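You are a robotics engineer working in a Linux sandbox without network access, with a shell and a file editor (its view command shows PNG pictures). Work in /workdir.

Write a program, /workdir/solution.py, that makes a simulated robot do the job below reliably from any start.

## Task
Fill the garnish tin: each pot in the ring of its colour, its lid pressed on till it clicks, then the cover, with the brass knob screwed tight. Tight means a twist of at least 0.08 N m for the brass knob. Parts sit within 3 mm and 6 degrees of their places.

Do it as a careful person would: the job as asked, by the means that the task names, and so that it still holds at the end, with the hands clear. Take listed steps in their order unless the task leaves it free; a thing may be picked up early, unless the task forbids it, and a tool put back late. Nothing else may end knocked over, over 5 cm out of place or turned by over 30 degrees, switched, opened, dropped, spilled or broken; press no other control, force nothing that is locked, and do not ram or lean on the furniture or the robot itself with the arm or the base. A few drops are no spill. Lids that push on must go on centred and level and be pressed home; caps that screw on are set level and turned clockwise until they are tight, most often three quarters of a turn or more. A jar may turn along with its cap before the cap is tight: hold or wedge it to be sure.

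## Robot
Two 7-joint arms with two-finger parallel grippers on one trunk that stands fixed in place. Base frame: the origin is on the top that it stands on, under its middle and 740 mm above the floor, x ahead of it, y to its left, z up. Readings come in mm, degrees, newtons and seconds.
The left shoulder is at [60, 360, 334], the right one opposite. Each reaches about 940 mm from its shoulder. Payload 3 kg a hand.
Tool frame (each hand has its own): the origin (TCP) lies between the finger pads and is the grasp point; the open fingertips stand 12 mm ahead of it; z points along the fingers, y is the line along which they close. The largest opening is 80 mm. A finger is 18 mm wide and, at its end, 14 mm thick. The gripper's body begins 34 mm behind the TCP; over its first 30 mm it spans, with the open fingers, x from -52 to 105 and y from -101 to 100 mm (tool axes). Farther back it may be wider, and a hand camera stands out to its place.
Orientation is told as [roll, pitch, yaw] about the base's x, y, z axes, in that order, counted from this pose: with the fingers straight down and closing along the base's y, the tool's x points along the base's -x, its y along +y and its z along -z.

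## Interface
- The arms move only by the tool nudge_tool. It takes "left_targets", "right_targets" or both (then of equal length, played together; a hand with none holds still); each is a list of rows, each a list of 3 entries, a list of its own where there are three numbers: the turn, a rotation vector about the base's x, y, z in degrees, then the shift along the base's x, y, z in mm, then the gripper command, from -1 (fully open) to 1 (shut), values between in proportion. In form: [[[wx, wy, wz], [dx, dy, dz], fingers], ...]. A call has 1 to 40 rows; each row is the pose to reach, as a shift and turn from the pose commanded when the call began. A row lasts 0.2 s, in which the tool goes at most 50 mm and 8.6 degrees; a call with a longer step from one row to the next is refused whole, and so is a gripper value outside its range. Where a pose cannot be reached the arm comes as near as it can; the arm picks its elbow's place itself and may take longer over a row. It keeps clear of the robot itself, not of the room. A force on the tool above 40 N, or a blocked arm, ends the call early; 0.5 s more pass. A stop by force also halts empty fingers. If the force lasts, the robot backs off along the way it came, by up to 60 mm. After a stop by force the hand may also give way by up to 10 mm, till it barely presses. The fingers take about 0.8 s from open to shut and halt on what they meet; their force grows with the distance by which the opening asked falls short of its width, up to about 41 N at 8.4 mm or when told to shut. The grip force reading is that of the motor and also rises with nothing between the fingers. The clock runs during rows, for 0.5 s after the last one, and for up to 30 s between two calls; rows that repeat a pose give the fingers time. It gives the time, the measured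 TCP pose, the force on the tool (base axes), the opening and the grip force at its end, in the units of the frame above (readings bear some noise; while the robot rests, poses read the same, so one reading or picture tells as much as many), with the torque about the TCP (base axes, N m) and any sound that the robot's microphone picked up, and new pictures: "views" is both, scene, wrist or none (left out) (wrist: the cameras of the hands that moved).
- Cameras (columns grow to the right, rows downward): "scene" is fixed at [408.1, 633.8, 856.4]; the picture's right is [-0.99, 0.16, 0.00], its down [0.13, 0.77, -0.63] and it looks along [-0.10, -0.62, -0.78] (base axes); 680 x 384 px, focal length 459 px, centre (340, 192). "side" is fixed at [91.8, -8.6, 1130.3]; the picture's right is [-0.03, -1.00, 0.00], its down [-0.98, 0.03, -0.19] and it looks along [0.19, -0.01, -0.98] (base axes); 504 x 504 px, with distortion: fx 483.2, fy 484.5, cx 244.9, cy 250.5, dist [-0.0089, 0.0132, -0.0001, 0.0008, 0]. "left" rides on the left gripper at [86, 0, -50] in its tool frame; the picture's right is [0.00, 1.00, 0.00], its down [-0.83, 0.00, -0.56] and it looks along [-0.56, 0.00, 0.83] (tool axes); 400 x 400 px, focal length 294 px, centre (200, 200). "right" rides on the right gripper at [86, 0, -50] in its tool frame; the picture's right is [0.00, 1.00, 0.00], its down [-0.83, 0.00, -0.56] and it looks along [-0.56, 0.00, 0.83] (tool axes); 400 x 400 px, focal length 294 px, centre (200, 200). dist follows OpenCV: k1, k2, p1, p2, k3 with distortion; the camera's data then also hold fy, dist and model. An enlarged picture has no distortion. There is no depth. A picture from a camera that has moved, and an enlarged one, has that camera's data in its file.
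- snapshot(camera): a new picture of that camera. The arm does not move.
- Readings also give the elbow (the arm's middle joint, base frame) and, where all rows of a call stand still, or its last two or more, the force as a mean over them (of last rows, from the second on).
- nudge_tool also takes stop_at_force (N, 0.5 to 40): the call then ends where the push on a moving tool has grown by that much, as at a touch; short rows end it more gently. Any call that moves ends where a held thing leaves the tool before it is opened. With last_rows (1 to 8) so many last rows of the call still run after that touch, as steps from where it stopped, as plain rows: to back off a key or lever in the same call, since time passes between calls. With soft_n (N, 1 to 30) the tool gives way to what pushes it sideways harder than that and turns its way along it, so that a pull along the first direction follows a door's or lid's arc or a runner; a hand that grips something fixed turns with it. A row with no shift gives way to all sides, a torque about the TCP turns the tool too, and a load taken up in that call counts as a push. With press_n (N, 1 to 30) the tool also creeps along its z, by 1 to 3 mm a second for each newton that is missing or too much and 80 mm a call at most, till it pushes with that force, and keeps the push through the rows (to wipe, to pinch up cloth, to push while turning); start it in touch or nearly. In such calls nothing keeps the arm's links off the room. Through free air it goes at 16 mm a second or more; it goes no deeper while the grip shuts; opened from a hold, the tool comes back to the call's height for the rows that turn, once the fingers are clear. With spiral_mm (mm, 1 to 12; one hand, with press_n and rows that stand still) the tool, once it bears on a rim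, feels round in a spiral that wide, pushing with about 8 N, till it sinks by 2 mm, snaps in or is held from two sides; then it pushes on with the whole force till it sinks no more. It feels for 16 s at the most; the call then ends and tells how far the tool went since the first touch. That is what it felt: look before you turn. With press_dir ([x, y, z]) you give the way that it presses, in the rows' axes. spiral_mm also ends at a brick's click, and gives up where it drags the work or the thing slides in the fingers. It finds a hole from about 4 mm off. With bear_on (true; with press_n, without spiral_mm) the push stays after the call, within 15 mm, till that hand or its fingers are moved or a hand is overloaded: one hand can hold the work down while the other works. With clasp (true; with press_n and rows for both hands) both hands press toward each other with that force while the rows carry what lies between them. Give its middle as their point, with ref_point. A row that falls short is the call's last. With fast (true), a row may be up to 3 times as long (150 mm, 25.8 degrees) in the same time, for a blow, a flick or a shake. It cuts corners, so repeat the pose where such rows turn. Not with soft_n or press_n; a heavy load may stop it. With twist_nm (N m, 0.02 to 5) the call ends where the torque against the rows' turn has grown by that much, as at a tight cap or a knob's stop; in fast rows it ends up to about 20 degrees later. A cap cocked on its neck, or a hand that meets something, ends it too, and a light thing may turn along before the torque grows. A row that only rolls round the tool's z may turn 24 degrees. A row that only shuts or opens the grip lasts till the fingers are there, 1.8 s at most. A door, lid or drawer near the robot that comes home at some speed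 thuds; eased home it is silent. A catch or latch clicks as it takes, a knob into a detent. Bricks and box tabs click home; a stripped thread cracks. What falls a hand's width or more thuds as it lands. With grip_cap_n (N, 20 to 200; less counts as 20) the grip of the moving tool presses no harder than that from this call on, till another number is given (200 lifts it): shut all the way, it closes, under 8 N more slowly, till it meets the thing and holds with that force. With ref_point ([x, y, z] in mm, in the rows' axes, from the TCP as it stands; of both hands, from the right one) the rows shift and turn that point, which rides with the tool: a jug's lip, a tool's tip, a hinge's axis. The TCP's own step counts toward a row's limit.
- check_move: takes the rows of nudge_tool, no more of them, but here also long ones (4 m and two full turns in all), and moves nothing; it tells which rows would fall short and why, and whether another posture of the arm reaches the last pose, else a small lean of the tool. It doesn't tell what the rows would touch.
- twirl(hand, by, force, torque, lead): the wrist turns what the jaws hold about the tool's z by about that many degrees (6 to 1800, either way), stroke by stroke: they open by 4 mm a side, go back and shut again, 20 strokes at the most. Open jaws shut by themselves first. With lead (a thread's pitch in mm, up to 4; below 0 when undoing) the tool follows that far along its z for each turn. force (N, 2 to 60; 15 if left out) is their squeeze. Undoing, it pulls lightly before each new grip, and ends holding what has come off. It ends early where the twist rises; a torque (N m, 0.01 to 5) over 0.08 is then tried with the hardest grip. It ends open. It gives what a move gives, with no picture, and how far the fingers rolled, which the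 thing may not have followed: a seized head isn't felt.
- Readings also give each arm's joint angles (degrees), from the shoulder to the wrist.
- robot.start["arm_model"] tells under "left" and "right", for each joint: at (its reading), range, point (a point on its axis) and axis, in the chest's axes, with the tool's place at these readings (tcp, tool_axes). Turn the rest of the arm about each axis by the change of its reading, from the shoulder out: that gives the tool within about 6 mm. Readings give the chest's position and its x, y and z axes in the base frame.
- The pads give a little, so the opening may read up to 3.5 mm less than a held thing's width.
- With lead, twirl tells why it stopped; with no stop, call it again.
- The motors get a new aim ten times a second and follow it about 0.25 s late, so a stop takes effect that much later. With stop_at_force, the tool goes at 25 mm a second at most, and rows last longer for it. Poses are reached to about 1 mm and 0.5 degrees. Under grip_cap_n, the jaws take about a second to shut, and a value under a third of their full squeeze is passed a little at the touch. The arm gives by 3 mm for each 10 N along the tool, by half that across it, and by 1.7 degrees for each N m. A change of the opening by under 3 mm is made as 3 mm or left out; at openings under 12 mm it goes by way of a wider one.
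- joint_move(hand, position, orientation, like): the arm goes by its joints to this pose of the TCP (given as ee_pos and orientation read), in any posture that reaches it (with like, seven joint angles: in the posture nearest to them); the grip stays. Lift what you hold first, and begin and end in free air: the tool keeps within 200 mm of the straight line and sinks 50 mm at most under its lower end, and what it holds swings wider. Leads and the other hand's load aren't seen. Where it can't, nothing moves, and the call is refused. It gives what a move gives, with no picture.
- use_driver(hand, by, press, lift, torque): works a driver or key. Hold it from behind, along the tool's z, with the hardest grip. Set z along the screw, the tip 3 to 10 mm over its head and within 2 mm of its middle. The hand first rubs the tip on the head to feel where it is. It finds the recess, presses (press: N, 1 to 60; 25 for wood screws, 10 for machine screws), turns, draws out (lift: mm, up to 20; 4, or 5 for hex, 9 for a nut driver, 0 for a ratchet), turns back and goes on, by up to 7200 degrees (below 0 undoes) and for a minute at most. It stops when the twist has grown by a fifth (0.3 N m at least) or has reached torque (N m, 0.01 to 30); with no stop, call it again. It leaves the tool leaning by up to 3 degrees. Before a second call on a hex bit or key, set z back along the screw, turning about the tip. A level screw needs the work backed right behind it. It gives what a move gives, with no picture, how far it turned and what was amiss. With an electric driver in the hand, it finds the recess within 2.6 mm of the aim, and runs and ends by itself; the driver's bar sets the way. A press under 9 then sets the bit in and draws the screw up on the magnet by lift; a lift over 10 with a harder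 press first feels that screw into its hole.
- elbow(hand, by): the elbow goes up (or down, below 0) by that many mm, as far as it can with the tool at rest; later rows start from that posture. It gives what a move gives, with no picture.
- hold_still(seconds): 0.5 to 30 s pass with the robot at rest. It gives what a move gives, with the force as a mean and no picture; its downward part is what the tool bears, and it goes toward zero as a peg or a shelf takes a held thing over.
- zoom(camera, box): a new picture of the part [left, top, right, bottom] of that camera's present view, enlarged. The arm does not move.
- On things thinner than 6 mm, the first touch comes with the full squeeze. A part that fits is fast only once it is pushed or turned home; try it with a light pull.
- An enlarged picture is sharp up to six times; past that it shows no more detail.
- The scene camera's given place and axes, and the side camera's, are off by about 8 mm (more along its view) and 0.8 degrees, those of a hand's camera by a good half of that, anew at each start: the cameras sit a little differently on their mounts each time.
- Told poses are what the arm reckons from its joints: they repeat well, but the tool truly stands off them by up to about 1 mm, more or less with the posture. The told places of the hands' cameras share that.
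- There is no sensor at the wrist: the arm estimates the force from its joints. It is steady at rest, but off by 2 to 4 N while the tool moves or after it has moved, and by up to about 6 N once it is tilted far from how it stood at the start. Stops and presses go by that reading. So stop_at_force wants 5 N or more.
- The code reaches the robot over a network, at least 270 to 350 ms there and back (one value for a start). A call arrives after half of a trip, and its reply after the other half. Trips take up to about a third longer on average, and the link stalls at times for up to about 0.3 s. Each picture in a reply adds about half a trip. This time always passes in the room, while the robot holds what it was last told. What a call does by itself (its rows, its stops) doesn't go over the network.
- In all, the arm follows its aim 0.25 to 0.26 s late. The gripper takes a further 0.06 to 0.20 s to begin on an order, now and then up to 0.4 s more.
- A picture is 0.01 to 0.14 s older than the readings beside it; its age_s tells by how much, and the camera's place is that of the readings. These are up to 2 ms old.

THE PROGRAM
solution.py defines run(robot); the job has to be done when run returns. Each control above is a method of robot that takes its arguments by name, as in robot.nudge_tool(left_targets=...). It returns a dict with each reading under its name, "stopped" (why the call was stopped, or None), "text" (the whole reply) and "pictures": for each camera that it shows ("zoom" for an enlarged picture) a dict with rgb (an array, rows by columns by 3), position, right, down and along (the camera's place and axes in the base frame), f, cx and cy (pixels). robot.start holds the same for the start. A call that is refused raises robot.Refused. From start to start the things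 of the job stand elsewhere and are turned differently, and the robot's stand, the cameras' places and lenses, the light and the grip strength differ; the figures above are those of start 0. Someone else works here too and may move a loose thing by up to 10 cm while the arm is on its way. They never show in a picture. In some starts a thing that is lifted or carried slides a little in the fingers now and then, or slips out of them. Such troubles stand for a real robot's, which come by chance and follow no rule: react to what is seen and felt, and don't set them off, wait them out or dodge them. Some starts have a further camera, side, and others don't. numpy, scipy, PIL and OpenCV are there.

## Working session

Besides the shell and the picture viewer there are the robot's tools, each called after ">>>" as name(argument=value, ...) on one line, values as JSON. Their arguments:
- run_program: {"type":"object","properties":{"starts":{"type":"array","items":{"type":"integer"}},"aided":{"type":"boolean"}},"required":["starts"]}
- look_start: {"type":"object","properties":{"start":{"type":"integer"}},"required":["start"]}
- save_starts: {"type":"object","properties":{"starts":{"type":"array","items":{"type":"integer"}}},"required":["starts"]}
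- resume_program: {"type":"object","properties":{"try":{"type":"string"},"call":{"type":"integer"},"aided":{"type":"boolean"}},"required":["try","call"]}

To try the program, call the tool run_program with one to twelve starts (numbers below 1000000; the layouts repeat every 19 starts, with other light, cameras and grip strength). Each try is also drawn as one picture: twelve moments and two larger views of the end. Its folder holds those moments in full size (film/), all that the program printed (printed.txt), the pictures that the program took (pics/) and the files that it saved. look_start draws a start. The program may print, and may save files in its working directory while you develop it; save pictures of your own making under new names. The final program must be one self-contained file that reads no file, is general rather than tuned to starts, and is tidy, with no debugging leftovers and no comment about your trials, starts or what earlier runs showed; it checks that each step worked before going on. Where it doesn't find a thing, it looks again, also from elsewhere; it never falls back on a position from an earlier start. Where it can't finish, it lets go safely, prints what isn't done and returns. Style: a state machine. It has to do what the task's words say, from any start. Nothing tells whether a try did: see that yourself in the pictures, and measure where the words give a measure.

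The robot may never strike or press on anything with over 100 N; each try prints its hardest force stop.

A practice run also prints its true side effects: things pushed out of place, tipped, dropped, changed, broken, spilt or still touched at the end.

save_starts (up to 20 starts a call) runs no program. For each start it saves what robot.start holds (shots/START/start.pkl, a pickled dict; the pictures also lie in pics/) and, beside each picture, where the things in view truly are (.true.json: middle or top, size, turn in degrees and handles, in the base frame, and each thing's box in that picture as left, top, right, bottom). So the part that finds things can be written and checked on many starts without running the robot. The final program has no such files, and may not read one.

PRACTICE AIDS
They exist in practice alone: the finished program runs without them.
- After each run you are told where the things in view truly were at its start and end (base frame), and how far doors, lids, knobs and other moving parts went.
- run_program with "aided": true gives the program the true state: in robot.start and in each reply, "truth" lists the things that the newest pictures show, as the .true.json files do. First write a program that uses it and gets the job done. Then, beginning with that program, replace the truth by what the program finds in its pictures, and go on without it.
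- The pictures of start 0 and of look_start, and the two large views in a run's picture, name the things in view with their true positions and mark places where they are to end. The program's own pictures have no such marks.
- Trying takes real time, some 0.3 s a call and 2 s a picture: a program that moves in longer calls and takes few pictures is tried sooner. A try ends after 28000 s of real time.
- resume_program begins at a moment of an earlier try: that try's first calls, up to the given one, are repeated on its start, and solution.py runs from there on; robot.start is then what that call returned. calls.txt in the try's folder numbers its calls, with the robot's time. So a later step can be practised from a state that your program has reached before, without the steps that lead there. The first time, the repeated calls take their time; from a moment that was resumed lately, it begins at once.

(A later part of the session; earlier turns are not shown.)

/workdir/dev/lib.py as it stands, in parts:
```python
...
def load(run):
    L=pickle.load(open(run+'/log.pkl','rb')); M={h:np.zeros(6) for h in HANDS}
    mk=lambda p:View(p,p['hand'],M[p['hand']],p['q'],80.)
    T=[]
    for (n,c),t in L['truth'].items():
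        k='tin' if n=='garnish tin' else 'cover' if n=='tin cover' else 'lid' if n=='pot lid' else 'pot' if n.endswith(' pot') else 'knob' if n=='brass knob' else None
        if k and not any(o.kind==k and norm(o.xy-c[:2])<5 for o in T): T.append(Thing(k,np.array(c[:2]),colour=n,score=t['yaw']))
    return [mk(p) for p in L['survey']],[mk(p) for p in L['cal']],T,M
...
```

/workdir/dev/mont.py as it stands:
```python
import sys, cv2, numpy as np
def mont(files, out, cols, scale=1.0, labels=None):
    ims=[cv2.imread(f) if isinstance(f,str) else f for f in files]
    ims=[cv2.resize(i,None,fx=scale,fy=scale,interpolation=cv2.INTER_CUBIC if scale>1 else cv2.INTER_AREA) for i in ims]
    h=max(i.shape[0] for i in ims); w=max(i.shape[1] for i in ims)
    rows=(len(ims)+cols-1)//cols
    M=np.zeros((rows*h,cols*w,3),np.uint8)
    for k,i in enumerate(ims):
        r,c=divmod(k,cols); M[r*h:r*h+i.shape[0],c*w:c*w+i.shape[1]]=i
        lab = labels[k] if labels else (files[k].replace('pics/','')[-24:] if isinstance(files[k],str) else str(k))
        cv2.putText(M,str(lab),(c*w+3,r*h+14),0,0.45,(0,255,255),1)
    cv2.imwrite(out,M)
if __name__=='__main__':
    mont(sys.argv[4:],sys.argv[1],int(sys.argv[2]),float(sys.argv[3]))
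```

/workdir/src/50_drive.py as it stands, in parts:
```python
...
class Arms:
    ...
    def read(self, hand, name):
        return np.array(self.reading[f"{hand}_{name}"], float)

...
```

```bash
cd /workdir && cat src/30_see.py src/35_tin.py src/40_find.py
```

```text
# ---------------------------------------------------------------------------- pictures

class View:
    """A picture from a hand camera. `mount` is that camera's shift and turn from its told place."""

    def __init__(self, picture, hand, mount, joints, opening):
        self.hand, self.mount = hand, mount
        self.rgb = np.asarray(picture["rgb"], np.float32)
        self.image = np.log(self.rgb + 20)
        self.green = self.image[..., 1].copy()
        self.told_place = np.array(picture["position"], float)
        told = np.stack([picture["right"], picture["down"], picture["along"]], 1)
        self.told_axes = Rotation.from_matrix(told).as_matrix()
        self.focal, self.middle = picture["f"], np.array([picture["cx"], picture["cy"]]) - 0.5
        self.open = np.zeros(self.rgb.shape[:2], np.float32)
        self.open[2:-2, 2:-2] = 1
        self.hide(STAND[:, :3], STAND[:, 3])
        for arm in HANDS:
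            centres, radii = arm_balls(arm, joints[arm], finger_balls(opening))
            self.hide(centres[SHOULDER_BALLS], radii[SHOULDER_BALLS])
            if arm == hand:
                self.hide(centres[len(LINKS):], radii[len(LINKS):] + 2.5)

    def mark_table(self, shade):
        """Sort the pixels by their hue, given the table's."""
        hue = cv2.GaussianBlur(chroma(self.image), (0, 0), 1.0)
        along = hue @ shade / (shade @ shade)
        across = hue @ [shade[1], -shade[0]] / (shade @ shade)
        self.table = ((along > 0.45) & (abs(across) < 0.2 + 0.5 * along)).astype(np.float32)
        self.brass = ((hue[..., 0] - hue[..., 1] > 0.3) & (abs(hue[..., 0]) < 0.45)).astype(np.float32)

    def camera(self, mount=None):
        mount = self.mount if mount is None else mount
        turn = Rotation.from_rotvec(mount[3:], degrees=True).as_matrix()
        return self.told_place + self.told_axes @ mount[:3], self.told_axes @ turn

    def depth(self, points):
        place, axes = self.camera()
        return (points - place) @ axes[:, 2]

    def project(self, points):
        place, axes = self.camera()
        local = (points - place) @ axes
        return self.middle + self.focal * local[..., :2] / np.maximum(local[..., 2:], 1.0)

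    def on_level(self, pixels, z, mount=None):
        """Where the rays through the pixels meet the level z."""
        place, axes = self.camera(mount)
        rays = (pixels - self.middle) / self.focal @ axes[:, :2].T + axes[:, 2]
        return place[:2] + rays[..., :2] * (z - place[2]) / np.minimum(rays[..., 2:], -0.05)

    def hide(self, centres, radii):
        around = np.concatenate([np.c_[heading(np.arange(0, 360, 30)) * np.cos(up), np.full(12, np.sin(up))]
                                 for up in np.linspace(-1.3, 1.3, 6)])
        for centre, radius in zip(centres, radii):
            if self.depth(centre) > radius + 10:
                hull = cv2.convexHull(self.project(centre + radius * around).astype(np.int32))
                cv2.fillConvexPoly(self.open, hull, 0)

    def sample(self, layer, points, border=cv2.BORDER_CONSTANT):
        """The layer's values at a two-dimensional array of points."""
        pixels = self.project(points).clip(-5e3, 5e3).astype(np.float32)
        return cv2.remap(layer, pixels, None, cv2.INTER_LINEAR, borderMode=border)


def at_level(xy, z):
    return np.concatenate([xy, np.broadcast_to(z, xy.shape[:-1])[..., None]], -1)


class Patch:
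    """A square grid on the table, on which pictures are laid flat and searched for circles."""

    def __init__(self, centre, half, step):
        self.step = step
        counts = np.ceil(np.broadcast_to(half, 2) / step).astype(int)
        self.xy = centre + step * (np.moveaxis(np.indices(2 * counts + 1), 0, -1) - counts)

    def offsets(self, reach):
        return Patch(np.zeros(2), reach, self.step).xy

    def flat(self, view, layer, z):
        return view.sample(layer, at_level(self.xy, z), cv2.BORDER_REPLICATE)

    def seen(self, view, z):
        """How well the view shows each grid point: 0 where hidden or seen too flatly."""
        place = view.camera()[0]
        steep = norm(self.xy - place[:2]) < 1.8 * (place[2] - z)
        return view.sample(view.open, at_level(self.xy, z)) * steep.astype(np.float32)

    @staticmethod
    def spread(layer, kernel):
        return cv2.filter2D(layer, -1, kernel.astype(np.float32), borderType=cv2.BORDER_CONSTANT)

    def circle(self, view, radius, z, side=0):
        """For each centre: how much of that circle shows as an edge, and how much is in view.

        With side -1 or 1 only the half toward or away from the camera counts."""
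        blur = max(0.7, 0.6 * view.depth(np.r_[self.xy.mean((0, 1)), z]) / view.focal / self.step)
        flat = cv2.GaussianBlur(self.flat(view, view.image, z), (0, 0), min(blur, 2.0))
        dx, dy = np.gradient(flat, axis=(0, 1))
        xx, yy, xy = (dx * dx).sum(2), (dy * dy).sum(2), (dx * dy).sum(2)
        seen = self.seen(view, z)
        if seen.sum() < 50:
            return seen * 0, seen * 0
        scale = seen / (xx + yy + 10 * np.median((xx + yy)[seen > 0]) + 1e-9)
        offsets = self.offsets(radius + 3 * self.step)
        angle = np.radians(bearing(offsets))
        ring = np.exp(-0.5 * ((norm(offsets) - radius) / (0.7 * self.step)) ** 2)
        if side:
            away = np.radians(bearing(self.xy.mean((0, 1)) - view.camera()[0][:2]))
            ring *= side * np.cos(angle - away) > 0.15
        ring /= ring.sum()
        edge = (self.spread((xx - yy) * scale, ring * np.cos(2 * angle))
                + self.spread(2 * xy * scale, ring * np.sin(2 * angle)))
        return edge, self.spread(seen, ring)

    def band(self, view, layer, z, inner, outer):
        """For each centre: the layer's sum over the seen part of a band, and that part's share."""
        distance = norm(self.offsets(outer))
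        kernel = (distance >= inner) & (distance <= outer)
        seen = self.seen(view, z)
        kernel = kernel / kernel.sum()
        return self.spread(self.flat(view, layer, z) * seen, kernel), self.spread(seen, kernel)

    def peak(self, score):
        """The place, to a fraction of the grid, and the height of the highest score."""
        i, j = np.unravel_index(score[1:-1, 1:-1].argmax(), score[1:-1, 1:-1].shape)
        lines = np.array([score[i:i + 3, j + 1], score[i + 1, j:j + 3]])
        bend = np.minimum(lines @ [1, -2, 1], -1e-6)
        fraction = np.clip((lines[:, 0] - lines[:, 2]) / (2 * bend), -0.5, 0.5)
        return self.xy[i + 1, j + 1] + self.step * fraction, float(score[i + 1, j + 1])


def pooled(evidence, doubt=0.4):
    """The mean of (sum, share) pairs, drawn toward zero where little was seen."""
    total, share = 0.0, doubt
    for more, part in evidence:
        total, share = total + more, share + part
    return total / share


def chroma(image):
    return np.stack([image[..., 0] - image[..., 1], image[..., 2] - image[..., 1]], -1)


# ---------------------------------------------------------------------------- the tin

RIM = (98.5, 60.0)
RING_TOP, RING_FOOT = (28.2, 10.1), (28.2, 4.8)


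def ring_centres(tin):
    """The middle ring, then the outer six, for a tin given as [x, y, turn]."""
    return tin[:2] + np.vstack([np.zeros(2), RING_CIRCLE * heading(tin[2] + 60.0 * np.arange(6))])


def trace(view, centre, radius, z, window, style):
    """Pixels of a circle's outline near where it is expected.

    The style is "ridge" for a bright line, or "far" or "near" for that half of a dark disc."""
    angles = np.linspace(0, 360, 120 if radius > 50 else 60, endpoint=False)
    radii = radius + np.arange(-window - 2, window + 2.01, 0.125)
    points = at_level(centre + radii[:, None] * heading(angles)[:, None], z)
    profile = view.sample(np.sqrt(view.rgb).sum(2), points)
    if style == "ridge":
        response = -ndimage.gaussian_filter1d(profile, 7, axis=1, order=2, mode="nearest")
    else:
        response = ndimage.gaussian_filter1d(profile, 2.5, axis=1, order=1, mode="nearest")
    best = response[:, 16:-16].argmax(1) + 16
    found = points[np.arange(len(angles)), best]
    good = (best > 16) & (best < len(radii) - 17) & (view.sample(view.open, points).min(1) > 0.5)
    if style != "ridge":
        place = view.camera()[0]
        outward = ((found[:, :2] - place[:2]) * heading(angles)).sum(1) / (place[2] - z)
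        good &= outward > 0.03 if style == "far" else outward < -0.03
    return view.project(found[good])


def fit_tin(views, tin, windows, circles, calibrate=False):
    """Fit the tin, and with `calibrate` also the camera's mount, to traced circles.

    A circle is (ring number, radius, z, style). Gives the tin and the share of points that fit."""
    mount = views[0].mount
    for window in windows:
        traces = [(view, ring, radius, z, trace(view, ring_centres(tin)[ring], radius, z, window, style))
                  for view in views for ring, radius, z, style in circles]

        def misfit(values):
            centres, trial = ring_centres(values[:3]), values[3:] if calibrate else mount
            pull = (values - start) * np.r_[0.02, 0.02, 0.05, np.full(len(values) - 3, 0.05)]
            return np.concatenate([pull] + [
                norm(view.on_level(pixels, z, trial) - centres[ring]) - radius
                for view, ring, radius, z, pixels in traces])

        start = np.r_[tin, mount] if calibrate else tin
        result = least_squares(misfit, start, loss="cauchy", f_scale=window / 5, max_nfev=25)
        tin = result.x[:3]
        if calibrate:
            mount[:] = result.x[3:]
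    errors = abs(result.fun[len(start):])
    return tin, (errors < 0.45).sum() / max(len(errors), 40)


RIM_CIRCLE = [(0, *RIM, "ridge")]


def ring_circles(rings):
    return [(ring, *size, style) for ring in rings
            for size, style in ((RING_TOP, "far"), (RING_FOOT, "near"))]


def spot_tin(views, patch):
    """Roughly where the tin is, even with cameras that are not yet calibrated."""
    def evidence(radius, z):
        for view in views:
            edge, share = patch.circle(view, radius, z)
            yield share * ndimage.maximum_filter(edge / (share + 0.2), int(16 / patch.step) | 1), share

    return patch.peak(np.minimum(pooled(evidence(*RIM)), pooled(evidence(27.0, 8.0))))


def tin_turn(views, centre, circles):
    """The turn of the tin, up to a sixth of a circle, from what stands at its six outer places."""
    patch = Patch(centre, 105.0, 1.5)
    score = pooled(patch.circle(view, *circle) for view in views for circle in circles)
    turns = np.arange(0.0, 60.0)
    places = RING_CIRCLE * heading(turns[:, None] + 60.0 * np.arange(6))
    index = np.moveaxis((centre + places - patch.xy[0, 0]) / patch.step, -1, 0)
    return turns[ndimage.map_coordinates(score, index, order=1).sum(1).argmax()]


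def calibrate(views, guess):
    """Find a hand camera's mount, and the tin, from views of the empty tin from several sides."""
    tin, _ = fit_tin(views, np.r_[guess, 0.0], (14.0, 8.0, 4.0), RIM_CIRCLE, True)
    tin[2] = tin_turn(views, tin[:2], [(27.0, 8.0)])
    return fit_tin(views, tin, (3.0, 2.0, 1.2), RIM_CIRCLE + ring_circles(range(7)), True)


# ---------------------------------------------------------------------------- finding the parts

def mark_table(views):
    """Give each view a layer that is 1 where it shows the bare table."""
    front = Patch(np.array([260.0, 0.0]), (180.0, 450.0), 10.0)
    for hand in HANDS:
        own = [view for view in views if view.hand == hand]
        shades = [front.flat(view, chroma(view.image), 0.0)[front.seen(view, 0.0) > 0.5] for view in own]
        if own:
            shade = np.median(np.concatenate(shades), 0)
            for view in own:
                view.mark_table(shade)


def part_scores(views, patch, kind):
    """How well a part of that kind, standing at each grid point, explains the views."""
    def circle(*size):
        return pooled(patch.circle(view, *size) for view in views)

    def band(layer, *size):
        return pooled((patch.band(view, layer(view), *size) for view in views), 0.02)

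    if kind == "cover":
        return np.minimum(circle(104.3, 14.0), circle(87.0, 14.0))
    radius = SHAPES[kind].radius
    alone = np.clip(2.5 * band(lambda view: view.table, 5.0, radius + 10, radius + 22), 0, 1)
    if kind == "pot":
        return alone * circle(23.6, 36.5)
    if kind == "lid":
        dark = band(lambda view: view.green, 9.0, 13.0, 22.0) - band(lambda view: view.green, 14.0, 0.0, 6.0)
        cues = np.clip([circle(26.7, 8.0), circle(6.7, 17.0), 3 * dark], 0, 1)
        return alone * np.cbrt(cues.prod(0))
    brass = band(lambda view: view.brass, 22.0, 0.0, 12.0)
    return alone * np.maximum(circle(14.5, 21.0), 0) * np.clip(2 * brass, 0, 1)


def pot_tint(views, xy, foot=0.0):
    """The usual shade of a pot's side wall."""
    samples = []
    for view in views:
        place = view.camera()[0]
        if 0.3 < norm(place[:2] - xy) / place[2] < 1.5:
            wall = xy + 24.0 * heading(bearing(place[:2] - xy) + np.linspace(-55, 55, 15))
            points = np.array([at_level(wall, foot + z) for z in (8.0, 14.0, 20.0, 26.0)])
            samples.extend(view.sample(view.image, points)[view.sample(view.open, points) > 0.9])
    return np.median(samples, 0) if samples else None


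def ring_tint(views, xy):
    """The shade of a ring's floor, from the views in which it mirrors the least light."""
    floor = at_level(xy + np.array([6.0, 12.0, 17.0])[:, None, None] * heading(np.arange(0, 360, 20)), 4.0)
    shades = np.array([np.median(view.sample(view.image, floor), (0, 1)) for view in views
                       if view.sample(view.open, floor).min() > 0.9])
    return shades[np.argsort(shades[:, 2] - shades[:, 0] + shades.min(1))[:2]].mean(0)


def carve(views, things):
    """How high unknown things may stand on each cell, and where the table is bare.

    A place is free if the table shows through it. What is left has to stand on the table,
    with a small overhang at most."""
    levels = np.arange(0.0, UNSEEN_HEIGHT, CELL)
    points = np.concatenate([at_level(GRID_XY, z) for z in levels])
    free = np.zeros(points.shape[:2], bool)
    for view in views:
        clear = cv2.erode(view.table * view.open, np.ones((3, 3), np.uint8))
        free |= (view.sample(clear, points) > 0.9) & (view.depth(points) > 30)
    free = free.reshape(len(levels), *GRID_SIZE[:2])
    for thing in things:
        free |= norm(GRID_XY - thing.xy) < thing.shape.radius + 22
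    bare = free[0].copy()
    free |= (GRID_XY[..., 0] < 200) & (abs(GRID_XY[..., 1]) < 600)
    standing = np.logical_and.accumulate(~free)
    standing &= ndimage.binary_opening(standing[0], np.ones((3, 3), bool))
    solid = ~free & ndimage.binary_dilation(standing, np.ones((1, 5, 5), bool))
    return np.where(solid, levels[:, None, None] + CELL, 0.0).max(0), bare
```

```bash
cd /workdir && cat src/50_drive.py dev/lib.py dev/t9.py dev/collect1.py
```

```text
# ---------------------------------------------------------------------------- moving the arms

class Arms:
    """The robot's controls, in poses and postures, with its latest readings."""

    def __init__(self, robot, room):
        self.robot, self.room = robot, room
        self.reading = robot.start
        self.asked = {hand: FULL_OPEN for hand in HANDS}
        self.mount = {hand: np.zeros(6) for hand in HANDS}
        self.random = np.random.default_rng(0)

    def call(self, control, **arguments):
        try:
            reply = getattr(self.robot, control)(**arguments)
        except self.robot.Refused as refusal:
            raise Trouble(f"{control} was refused: {refusal}") from refusal
        if "left_ee_pos" in reply:
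            self.reading = reply
        return reply

    def read(self, hand, name):
        return np.array(self.reading[f"{hand}_{name}"], float)

    def joints(self, hand):
        return self.read(hand, "joint angles")

    def axes(self, hand):
        turn = Rotation.from_euler("xyz", self.read(hand, "orientation"), degrees=True)
        return turn.as_matrix() @ DOWN

    def pose(self, hand, near_yaw=0.0):
        axes = self.axes(hand)
        yaw = near_yaw + wrap(bearing(axes[:2, 1]) - 90 - near_yaw)
        return np.r_[self.read(hand, "ee_pos"), yaw, bearing(np.array([-axes[2, 2], axes[2, 0]]))]

    def rows(self, hand, path):
        turns = Rotation.from_matrix(axes_of(path) @ self.axes(hand).T).as_rotvec(degrees=True)
        shifts = path[:, :3] - self.read(hand, "ee_pos")
        fingers = 1 - 2 * self.asked[hand] / FULL_OPEN
        return {f"{hand}_targets": [[w.tolist(), d.tolist(), fingers] for w, d in zip(turns, shifts)]}

    def can_follow(self, hand, corners):
        path = subdivide([self.pose(hand, corners[0][3]), *corners], 120.0, 30.0)
        return "fall short" not in self.call("check_move", **self.rows(hand, path))["text"]

    def nudge(self, hand, *corners, step=40.0, rest=0, **options):
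        """Go through the poses in straight lines; gives the last reply."""
        path = subdivide([self.pose(hand, corners[0][3]), *corners], step, 7.5)
        path = np.vstack([path] + [path[-1]] * rest)
        for rows in np.array_split(path, int(np.ceil(len(path) / (20 if step > 10 else 40)))):
            reply = self.call("nudge_tool", **self.rows(hand, rows), **options)
            if reply["stopped"] or norm(self.read(hand, "ee_pos") - rows[-1, :3]) > 5:
                break
        return reply

    def move(self, hand, *corners, **options):
        """Go through the poses in free air and make sure of arriving."""
        reply = self.nudge(hand, *corners, rest=1, **options)
        miss = self.pose(hand, corners[-1][3]) - corners[-1]
        if reply["stopped"] or norm(miss[:3]) > 2.5 or norm(miss[3:]) > 2.5:
            raise Trouble(f"the {hand} hand did not arrive ({reply['stopped'] or 'out of reach'})")
        return reply

    def set_fingers(self, hand, opening, **options):
        self.asked[hand] = opening
        self.nudge(hand, self.pose(hand), rest=3, **options)
        return float(self.read(hand, "opening"))

    def gaps(self, hand, q, extra=None, ignore=()):
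        if extra is None:
            extra = finger_balls(self.asked[hand])
        return self.room.gaps(hand, np.atleast_2d(q), self.joints(OTHER[hand]), extra, ignore)

    def swing_is_clear(self, hand, a, b, least):
        q = np.linspace(a, b, 3 + int(abs(b - a).max() / 4))
        tool = joint_frames(hand, q)[1][:, 6]
        stray = norm(tool - np.linspace(tool[0], tool[-1], len(q))).max()
        if stray > 160 or tool[:, 2].min() < tool[[0, -1], 2].min() - 30:
            return False
        from_ends = np.minimum(abs(q - a).max(1), abs(q - b).max(1))
        return all((gap > np.minimum(low + 0.5 * from_ends, wanted)).all()
                   for gap, low, wanted in zip(self.gaps(hand, q), least, (3.0, 25.0)))

    def ways(self, hand, start, goal):
        """Chains of postures from start to goal along which the arm touches nothing."""
        least = [gap.min() - 2 for gap in self.gaps(hand, np.array([start, goal]))]

        def clear(a, b):
            return self.swing_is_clear(hand, a, b, least)

        def stopovers(a, b, count):
            share = self.random.uniform(0.1, 0.9, (count, 1))
            lift = self.random.uniform(0, 1, (count, 1)) * [0, -40, 0, -10, 0, 35, 0]
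            q = a + share * (b - a) + lift + self.random.normal(0, 12, (count, 7))
            q = q[joint_slack(q) > 6]
            return q[np.argsort(norm(q - a) + norm(q - b))]

        if clear(start, goal):
            yield [goal]
        for via in stopovers(start, goal, 60):
            if clear(start, via) and clear(via, goal):
                yield [via, goal]
        firsts = [q for q in stopovers(start, (start + goal) / 2, 60) if clear(start, q)][:8]
        lasts = [q for q in stopovers((start + goal) / 2, goal, 60) if clear(q, goal)][:8]
        for first, last in itertools.product(firsts, lasts):
            if clear(first, last):
                yield [first, last, goal]

    def swing(self, hand, goal):
        """Go to a posture by the joints, round whatever is in the way."""
        for attempt in range(3):
            if abs(self.joints(hand) - goal).max() < 1:
                return
            way = next(itertools.islice(self.ways(hand, self.joints(hand), goal), attempt, None), None)
            try:
                for q in way or ():
                    axes, origins = joint_frames(hand, q)
                    angles = Rotation.from_matrix(axes[6] @ DOWN).as_euler("xyz", degrees=True)
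                    reply = self.call("joint_move", hand=hand, position=origins[6].tolist(),
                                      orientation=angles.tolist(), like=q.tolist())
                    if reply["stopped"]:
                        raise Trouble(reply["stopped"])
            except Trouble:
                continue
            if way:
                return
        raise Trouble(f"the {hand} arm found no way")

    def park(self, hand):
        if abs(self.joints(hand) - PARKED).max() > 12:
            self.swing(hand, PARKED)

    def best_posture(self, hand, pose):
        """The easiest posture in which the empty hand reaches the pose with room to spare."""
        q = postures(hand, pose)
        if len(q):
            to_robot, to_room = self.gaps(hand, q)
            q = q[(to_robot > 3) & (to_room > 15)]
        return q[awkwardness(q).argmin()] if len(q) else None

    def reach(self, hand, pose):
        """Bring the empty hand to the pose if that can be done."""
        q = self.best_posture(hand, pose)
        try:
            if q is not None:
                self.swing(hand, q)
        except Trouble:
            return False
        return q is not None

import glob,pickle,time,sys,json,os,re
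sys.path.insert(0,'/workdir/dev')
from mont import mont
for _f in sorted(glob.glob('/workdir/src/*.py')): exec(compile(open(_f).read(),_f,'exec'))
np.set_printoptions(suppress=True,linewidth=200,precision=2)
RUNS=sorted(glob.glob('/workdir/runs/01[012]_start*'))
def load(run):
    L=pickle.load(open(run+'/log.pkl','rb')); M={h:np.zeros(6) for h in HANDS}
    mk=lambda p:View(p,p['hand'],M[p['hand']],p['q'],80.)
    T=[]
    for (n,c),t in L['truth'].items():
        k='tin' if n=='garnish tin' else 'cover' if n=='tin cover' else 'lid' if n=='pot lid' else 'pot' if n.endswith(' pot') else 'knob' if n=='brass knob' else None
        if k and not any(o.kind==k and norm(o.xy-c[:2])<5 for o in T): T.append(Thing(k,np.array(c[:2]),colour=n,score=t['yaw']))
    return [mk(p) for p in L['survey']],[mk(p) for p in L['cal']],T,M
def show(v,g=.7): return (255*(v.rgb[...,::-1]/255)**g).astype(np.uint8).copy()
exec(open('/workdir/dev/lib.py').read())
CAL=pickle.load(open('/workdir/dev/cal.pkl','rb'))
def get(run):
    S,C,T,M=load(run)
    for h in HANDS: M[h][:]=CAL[run][0][h]
    mark_table(S+C); return S,C,T,CAL[run][1]
def peaks(patch,sc,n,rad):
    sc=sc.copy(); out=[]
    for i in range(n):
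        xy,v=patch.peak(sc); out.append((xy,v)); sc[norm(patch.xy-xy)<rad]=-1
    return out
if __name__=='__main__':
  for run in RUNS:
    S,C,T,tin=get(run); t0=time.time(); P=Patch(np.array([340.,-60]),(420,720),2.); s=run[-7:]
    for kind,n in (('cover',1),('pot',7),('lid',7),('knob',1)):
        sc=part_scores(S,P,kind); sc[norm(P.xy-tin[:2])<105]=0
        pk=peaks(P,sc,n+4,40); tr=[t for t in T if t.kind==kind]
        if not tr: s+=f' | knob {pk[0][0].round()} {pk[0][1]:.2f} {pk[1][1]:.2f}'; continue
        d=np.array([[norm(xy-t.xy) for t in tr] for xy,v in pk]); good=d.min(1)<5
        vs=np.array([v for xy,v in pk]); bad=np.where(~good)[0][0]
        near=min(T,key=lambda t:norm(t.xy-pk[bad][0]))
        s+=f' | {kind} {good.sum()}/{len(tr)} {vs[good].min() if good.any() else 0:.2f} vs {vs[bad]:.2f}({near.kind if norm(near.xy-pk[bad][0])<40 else pk[bad][0].round()}) e{d.min(1)[good].max() if good.any() else 0:.1f}'
    print(s,f'{time.time()-t0:.0f}s')
import pickle
SURVEY=[(560,-600,370,155,14),(590,-300,370,180,14),(520,-40,370,180,14),(260,-110,370,200,10),(380,-330,370,180,14),(430,-230,370,20,10),(400,-520,370,50,10),(340,-620,370,150,10),(130,-680,370,90,10)]
def run(robot):
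    room=Room(); a=Arms(robot,room); log={'survey':[],'cal':[],'truth':{}}
    def tr(r):
        for t in r.get('truth',[]): log['truth'][(t['name'],tuple(t['centre']))]=t
    tr(robot.start)
    for h in HANDS:
        p=a.pose(h); p[2]=390; a.move(h,p)
    def snap(h):
        r=a.call('snapshot',camera=h); tr(r); p=r['pictures'][h]; p['hand']=h; p['q']={k:a.joints(k) for k in HANDS}; return p
    for h in ('left','right'):
        a.park(OTHER[h])
        for s in SURVEY[::-1]:
            p=np.array(s,float)*[1,SIDE[h],1,SIDE[h],1]
            if not a.reach(h,p): print('miss',h,s); continue
            log['survey'].append(snap(h))
        T=np.array([k[1][:2] for k in log['truth'] if k[0]=='garnish tin'][-1])
        room.set_heights(np.where(GRID_XY[...,0]>T[0]+200,310.,62.))
        for yaw,z,back in [(170,150,20),(90,230,60),(60,150,20),(-20,150,20)]:
            yaw=yaw*SIDE[h]
            if not a.reach(h,make_pose(T-back*heading(yaw),z,yaw)): print('miss cal',h,yaw); continue
            log['cal'].append(snap(h))
        p=a.pose(h); p[2]=300; a.move(h,p)
    pickle.dump(log,open('log.pkl','wb'))
```

```bash
cd /workdir && time python3 dev/t9.py; cat dev/t6.py dev/t12.py dev/t11.py dev/mont.py
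```

```text
start13 | cover 1/1 0.84 vs 0.29([  37. -369.]) e1.0 | pot 7/7 0.60 vs 0.27([ 83. 424.]) e2.3 | lid 7/7 0.43 vs 0.35([ 59. 291.]) e3.1 | knob [ 541. -158.] 0.81 0.28 12s
start19 | cover 1/1 0.79 vs 0.28([ 36. 368.]) e1.6 | pot 7/7 0.59 vs 0.36([51. -1.]) e2.5 | lid 6/7 0.35 vs 0.39(lid) e2.6 | knob 1/1 0.71 vs 0.30(pot) e1.0 10s
start20 | cover 1/1 0.78 vs 0.28([  34. -352.]) e0.7 | pot 7/7 0.65 vs 0.34([49.  6.]) e1.3 | lid 7/7 0.42 vs 0.36([  60. -294.]) e1.5 | knob [ 419. -264.] 0.81 0.25 10s
start21 | cover 1/1 0.86 vs 0.33([ 36. 368.]) e0.3 | pot 7/7 0.67 vs 0.34([43. 22.]) e1.3 | lid 7/7 0.51 vs 0.30([ 33. 425.]) e1.5 | knob [ 231. -661.] 0.69 0.29 10s
start22 | cover 1/1 0.85 vs 0.29([ 37. 368.]) e1.1 | pot 7/7 0.57 vs 0.35([50. -1.]) e1.9 | lid 7/7 0.47 vs 0.39([ 64. 292.]) e2.1 | knob [ 379. -351.] 0.72 0.25 10s
start23 | cover 1/1 0.83 vs 0.33([  35. -370.]) e0.9 | pot 7/7 0.61 vs 0.36([ 89. 427.]) e2.2 | lid 7/7 0.45 vs 0.36([115. 357.]) e3.2 | knob [ 356. -265.] 0.81 0.29 10s
start24 | cover 1/1 0.80 vs 0.30([  38. -366.]) e0.6 | pot 7/7 0.62 vs 0.30([ 86. 425.]) e2.8 | lid 7/7 0.51 vs 0.39([ 63. 294.]) e3.8 | knob [ 489. -288.] 0.79 0.29 9s
start25 | cover 1/1 0.86 vs 0.34([ 36. 372.]) e1.1 | pot 7/7 0.66 vs 0.35([41. 29.]) e1.8 | lid 7/7 0.55 vs 0.37([  61. -290.]) e3.1 | knob [ 497. -174.] 0.82 0.25 10s
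start26 | cover 1/1 0.85 vs 0.29([  38. -354.]) e2.1 | pot 7/7 0.66 vs 0.34([  80. -424.]) e1.5 | lid 7/7 0.49 vs 0.45([  61. -294.]) e3.3 | knob [ 568. -372.] 0.84 0.24 10s
start27 | cover 1/1 0.81 vs 0.25([ 37. 371.]) e0.6 | pot 7/7 0.61 vs 0.29([  83. -420.]) e2.6 | lid 7/7 0.39 vs 0.27(pot) e4.4 | knob [348. -85.] 0.70 0.15 9s
start28 | cover 1/1 0.83 vs 0.26([  36. -370.]) e0.5 | pot 7/7 0.60 vs 0.35([ 6. 26.]) e1.7 | lid 7/7 0.44 vs 0.32([ 57. 281.]) e4.3 | knob [ 520. -350.] 0.74 0.26 9s
start29 | cover 1/1 0.82 vs 0.31([  38. -372.]) e1.3 | pot 7/7 0.60 vs 0.34([ 83. 421.]) e2.4 | lid 7/7 0.51 vs 0.37([  69. -431.]) e2.4 | knob [ 216. -436.] 0.72 0.29 10s
start30 | cover 1/1 0.82 vs 0.28([ 33. 370.]) e0.8 | pot 7/7 0.51 vs 0.35([49. -1.]) e2.8 | lid 7/7 0.45 vs 0.35([ 32. 426.]) e2.6 | knob [ 544. -380.] 0.82 0.20 10s
start31 | cover 1/1 0.82 vs 0.30([  36. -370.]) e0.7 | pot 7/7 0.53 vs 0.33([49.  2.]) e1.3 | lid 7/7 0.41 vs 0.35([  58. -292.]) e2.3 | knob [ 659. -139.] 0.81 0.26 10s
start33 | cover 1/1 0.86 vs 0.32([  38. -370.]) e1.0 | pot 7/7 0.63 vs 0.37([ 42. -22.]) e1.7 | lid 7/7 0.49 vs 0.40([  63. -290.]) e2.9 | knob [ 441. -266.] 0.78 0.25 10s
start34 | cover 1/1 0.86 vs 0.33([ 35. 370.]) e1.1 | pot 7/7 0.52 vs 0.40([47. -1.]) e3.1 | lid 7/7 0.52 vs 0.41([  59. -427.]) e4.8 | knob [423. -89.] 0.71 0.15 10s
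start35 | cover 1/1 0.82 vs 0.27([ 37. 368.]) e0.3 | pot 7/7 0.51 vs 0.38([  86. -428.]) e3.9 | lid 7/7 0.38 vs 0.32([ 60. 427.]) e4.9 | knob [ 339. -354.] 0.55 0.28 9s
start36 | cover 1/1 0.84 vs 0.24([ 35. 368.]) e0.7 | pot 7/7 0.65 vs 0.34([ 7. 30.]) e1.2 | lid 7/7 0.44 vs 0.31([  71. -427.]) e1.5 | knob [ 197. -512.] 0.63 0.29 10s
start37 | cover 1/1 0.85 vs 0.28([ 41. 355.]) e0.8 | pot 7/7 0.55 vs 0.34([ 82. 426.]) e2.4 | lid 7/7 0.47 vs 0.33([115. 327.]) e2.1 | knob [ 527. -373.] 0.81 0.20 9s
import json,glob,time
for f in ('00_head','10_arm','20_room'): exec(open(f'src/{f}.py').read())
def truth(s):
    T={}
    for f in glob.glob(f'shots/{s}/pics/*.true.json'):
        for t in json.load(open(f))['things']: T[(t['name'],tuple(t['centre']))]=t
    out=[]
    for (n,c),t in T.items():
        k='tin' if n=='garnish tin' else 'cover' if 'cover' in n else 'lid' if 'lid' in n else 'pot'
        out.append(Thing(k,np.array(c[:2]),colour=n))
    return out
if __name__=='__main__':
  np.set_printoptions(suppress=True,linewidth=200)
  for s in range(19):
    room=Room(); room.things=truth(s)
    for th in room.things:
        if th.kind=='tin' or min(norm(th.xy-SHOULDER[h][:2]) for h in HANDS)>300 and norm(th.xy)>200: continue
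        t0=time.time(); res={}
        for tilts in ((0,),(12,-12),(24,-24),(34,-34),(44,)):
          for h in HANDS:
            best=None
            for tilt in tilts:
              for yaw in range(0,360,15):
                p=make_pose(th.xy,th.shape.grip_z,yaw,tilt); q=postures(h,p)
                if not len(q): continue
                a,b=room.gaps(h,q,PARKED,finger_balls(th.shape.opening),[th])
                c=awkwardness(q)+np.maximum(1-a/20,0)**2+np.maximum(1-b/20,0)**2; c[(a<0)|(b<4)]=99
                i=c.argmin()
                if c[i]<99 and (best is None or c[i]<best[0]): best=(c[i],yaw,tilt,a[i],b[i],q[i])
            if best: res[(abs(tilts[0]),h[0])]=best
        print(s,th.kind,th.xy.astype(int),' '.join(f'{k[0]}{k[1]}:{v[0]:.1f}' for k,v in res.items()), '' if any(k[0]==0 and v[0]<1.5 for k,v in res.items()) else '<<<')
__name__='x'; exec(open('/workdir/dev/t9.py').read())
ims=[]
for run in [RUNS[i] for i in (0,3,10,13,7,12)]:
    S,C,T,tin=get(run); H,b=carve(S+C,T)
    im=cv2.applyColorMap((H*.8).astype(np.uint8),cv2.COLORMAP_JET); im=cv2.resize(im,None,fx=3.4,fy=3.4,interpolation=0)
    for t in T:
        c=((t.xy-GRID_ORIGIN[:2])/CELL+.5)*3.4; cv2.circle(im,(int(c[1]),int(c[0])),int(t.shape.radius*.34),(255,255,255),1)
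    ims.append(im[::-1,::-1].copy())
mont(ims,'/workdir/view/a.png',3,1)
__name__='x'; exec(open('/workdir/dev/t9.py').read())
N=['candied fruit pot','pistachio pot','coconut pot','raisin pot','cashew pot','almond pot','rose petal pot']
A=[];B=[]
for run in RUNS:
    S,C,T,tin=get(run); tt=[t for t in T if t.kind=='tin'][0]
    tin=tin.copy(); tin[2]+=60*round((tt.score-tin[2])/60)
    A.append([pot_tint(S,[t for t in T if t.colour==n][0].xy) for n in N]); B.append([ring_tint(C,c) for c in ring_centres(tin)])
for X in(A,B):
    X=np.array(X); X=X-X.mean(1,keepdims=True); F=np.concatenate([chroma(X),X.mean(2,keepdims=True)],2)
    for k in range(7): print(COLOURS[k],F[:,k].mean(0),F[:,k].std(0),F[:,k].min(0),F[:,k].max(0))
    print()
import sys, cv2, numpy as np
def mont(files, out, cols, scale=1.0, labels=None):
    ims=[cv2.imread(f) if isinstance(f,str) else f for f in files]
    ims=[cv2.resize(i,None,fx=scale,fy=scale,interpolation=cv2.INTER_CUBIC if scale>1 else cv2.INTER_AREA) for i in ims]
    h=max(i.shape[0] for i in ims); w=max(i.shape[1] for i in ims)
    rows=(len(ims)+cols-1)//cols
    M=np.zeros((rows*h,cols*w,3),np.uint8)
    for k,i in enumerate(ims):
        r,c=divmod(k,cols); M[r*h:r*h+i.shape[0],c*w:c*w+i.shape[1]]=i
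        lab = labels[k] if labels else (files[k].replace('pics/','')[-24:] if isinstance(files[k],str) else str(k))
        cv2.putText(M,str(lab),(c*w+3,r*h+14),0,0.45,(0,255,255),1)
    cv2.imwrite(out,M)
if __name__=='__main__':
    mont(sys.argv[4:],sys.argv[1],int(sys.argv[2]),float(sys.argv[3]))
real	3m8.994s
user	3m13.834s
sys	0m2.760s
```

View /workdir/start0/pics/000_scene.png

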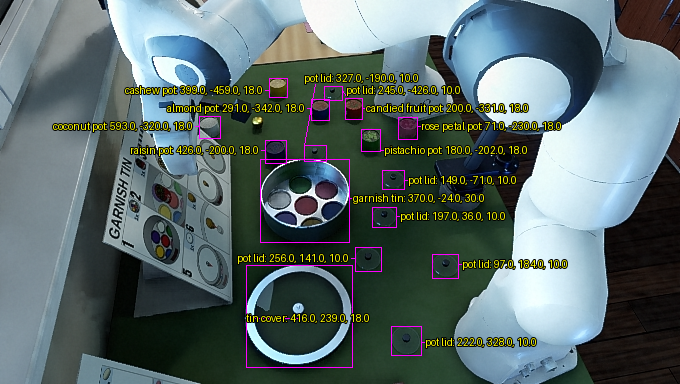

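View /workdir/start0/pics/000_side.png

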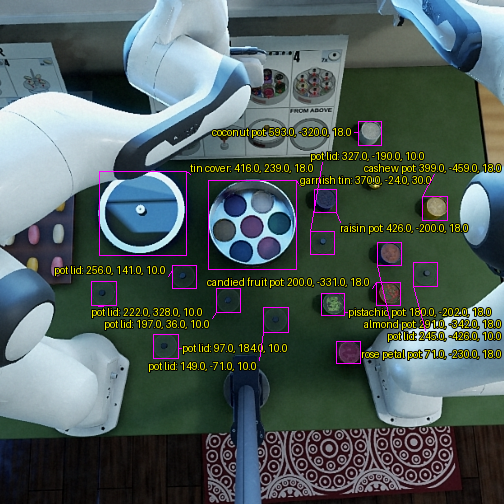

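```bash
cd /workdir && ls runs/002_start0/*.pkl runs/004_start0/*.pkl runs/005_start0/*.pkl | xargs -n1 basename | tr '\n' ' '; cat > dev/v1.py <<'E'
exec(open('/workdir/dev/lib.py').read())
fs=sorted(glob.glob('runs/004_start0/*.pkl'))
p=pickle.load(open(fs[0],'rb')); print(type(p), p.keys())
E
python3 dev/v1.py; cat dev/base.py | head -60
```

```text
card.pkl card1.pkl card2.pkl card3.pkl card4.pkl cover.pkl cover1.pkl knob.pkl knob1.pkl lid.pkl lid1.pkl pot.pkl pot1.pkl tin.pkl tin1.pkl tin2.pkl cal0.pkl cal1.pkl cal2.pkl cal3.pkl calz0.pkl calz1.pkl calz2.pkl calz3.pkl knob0.pkl knob1.pkl knob2.pkl knobz0.pkl knobz1.pkl knobz2.pkl lid0.pkl lid1.pkl lid2.pkl lid3.pkl lid4.pkl lid5.pkl lid6.pkl lid7.pkl lid8.pkl lid9.pkl lidz0.pkl lidz9.pkl pot0.pkl pot1.pkl pot2.pkl pot3.pkl pot4.pkl pot5.pkl pot6.pkl pot7.pkl pot8.pkl cov0.pkl cov1.pkl cov2.pkl cov3.pkl cov4.pkl cov5.pkl cov6.pkl covs.pkl kn0.pkl kn1.pkl kn2.pkl kn3.pkl kn4.pkl kn5.pkl kn6.pkl kns.pkl tw0.pkl tw1.pkl tw2.pkl <class 'dict'> dict_keys(['position', 'right', 'down', 'along', 'f', 'cx', 'cy', 'age_s', 'rgb'])
import numpy as np, cv2, pickle, math
from scipy.spatial.transform import Rotation as Rot
R0=np.diag([-1.,1.,-1.])
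def rpy2R(o): return Rot.from_euler('xyz',o,degrees=True).as_matrix()@R0
def R2rpy(R): return Rot.from_matrix(R@R0).as_euler('xyz',degrees=True)
class B:
    def __init__(s,robot):
        s.r=robot; s.last=robot.start; s.n=0
        s.g={h:1-2*min(1,robot.start[h+'_opening']/80.) for h in('left','right')}
        s.cmd={h:s.pose(h) for h in('left','right')}
    def pose(s,h): return np.array(s.last[h+'_ee_pos']),rpy2R(s.last[h+'_orientation'])
    def call(s,name,**k):
        r=getattr(s.r,name)(**k)
        if 'left_ee_pos' in r: s.last=r
        return r
    def rows(s,h,p,o,g=None,step=40,ang=8):
        p0,Ra=s.cmd[h]; R=rpy2R(o) if np.ndim(o)==1 else o
        w=Rot.from_matrix(R@Ra.T).as_rotvec(degrees=True); d=np.array(p,float)-p0
        n=max(1,math.ceil(max(np.linalg.norm(d)/step,np.linalg.norm(w)/ang)))
        if g is not None: s.g[h]=g
        return [[(w*i/n).tolist(),(d*i/n).tolist(),float(s.g[h])] for i in range(1,n+1)]
    def go(s,h,p,o,g=None,step=40,hold=1,**k):
        rows=s.rows(h,p,o,g,step); rows+= [rows[-1]]*hold
        r=s.call('nudge_tool',**{h+'_targets':rows},**k)
        s.cmd[h]=s.pose(h) if (r['stopped'] or 'press_n' in k or 'out of reach' in r['text']) else (np.array(p,float),rpy2R(o) if np.ndim(o)==1 else o)
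        s.show(h,r); return r
    def do(s,h,name,**k):
        r=s.call(name,**k); s.cmd[h]=s.pose(h); s.show(h,r); return r
    def show(s,h,r):
        print(h,'t',r['clock'],r[h+'_ee_pos'],r[h+'_orientation'],'F',r[h+'_ft_force'],'M',r[h+'_moment'],'op',r[h+'_opening'],r[h+'_finger_force'],'q',r[h+'_joint angles'],r['stopped'], [l for l in r['text'].split('\n') if not l.startswith(('left_','right_','chest','clock','left joints','right joints','stopped in'))])
    def save(s,name,pic):
        cv2.imwrite(name+'.png',pic['rgb'][...,::-1]); pickle.dump(pic,open(name+'.pkl','wb'))
    def snap(s,cam,name):
        r=s.r.snapshot(camera=cam); s.save(name,r['pictures'][cam]); return r['pictures'][cam]
    def zoom(s,cam,box,name):
        r=s.r.zoom(camera=cam,box=[int(b) for b in box]); s.save(name,r['pictures']['zoom']); return r['pictures']['zoom']
    def zoomat(s,cam,pic,P,half,name):
        u=proj(pic,P); return s.zoom(cam,[u[0]-half,u[1]-half,u[0]+half,u[1]+half],name)
def proj(pic,P):
    d=np.array(P,float)-pic['position']; z=d@pic['along']
    return np.stack([pic['cx']+pic['f']*(d@pic['right'])/z, pic['cy']+pic['f']*(d@pic['down'])/z],-1)
```

```bash
cd /workdir && cat > dev/v1.py <<'E'
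exec(open('/workdir/dev/lib.py').read())
N=['004_start0/'+n for n in 'pot0 pot2 pot4 pot6 lid0 lid2 lid4 lid6 knob0'.split()]+['005_start0/'+n for n in 'cov0 cov2 cov4 kn0 kn2 kn3 tw2'.split()]
ims=[]
for n in N:
    p=pickle.load(open(f'runs/{n}.pkl','rb')); ims.append((255*(p['rgb'][...,::-1]/255)**.7).astype(np.uint8))
mont(ims,'view/a.png',4,1,labels=[n.split('/')[1] for n in N])
E
python3 dev/v1.py
```

```text
(no output)
```

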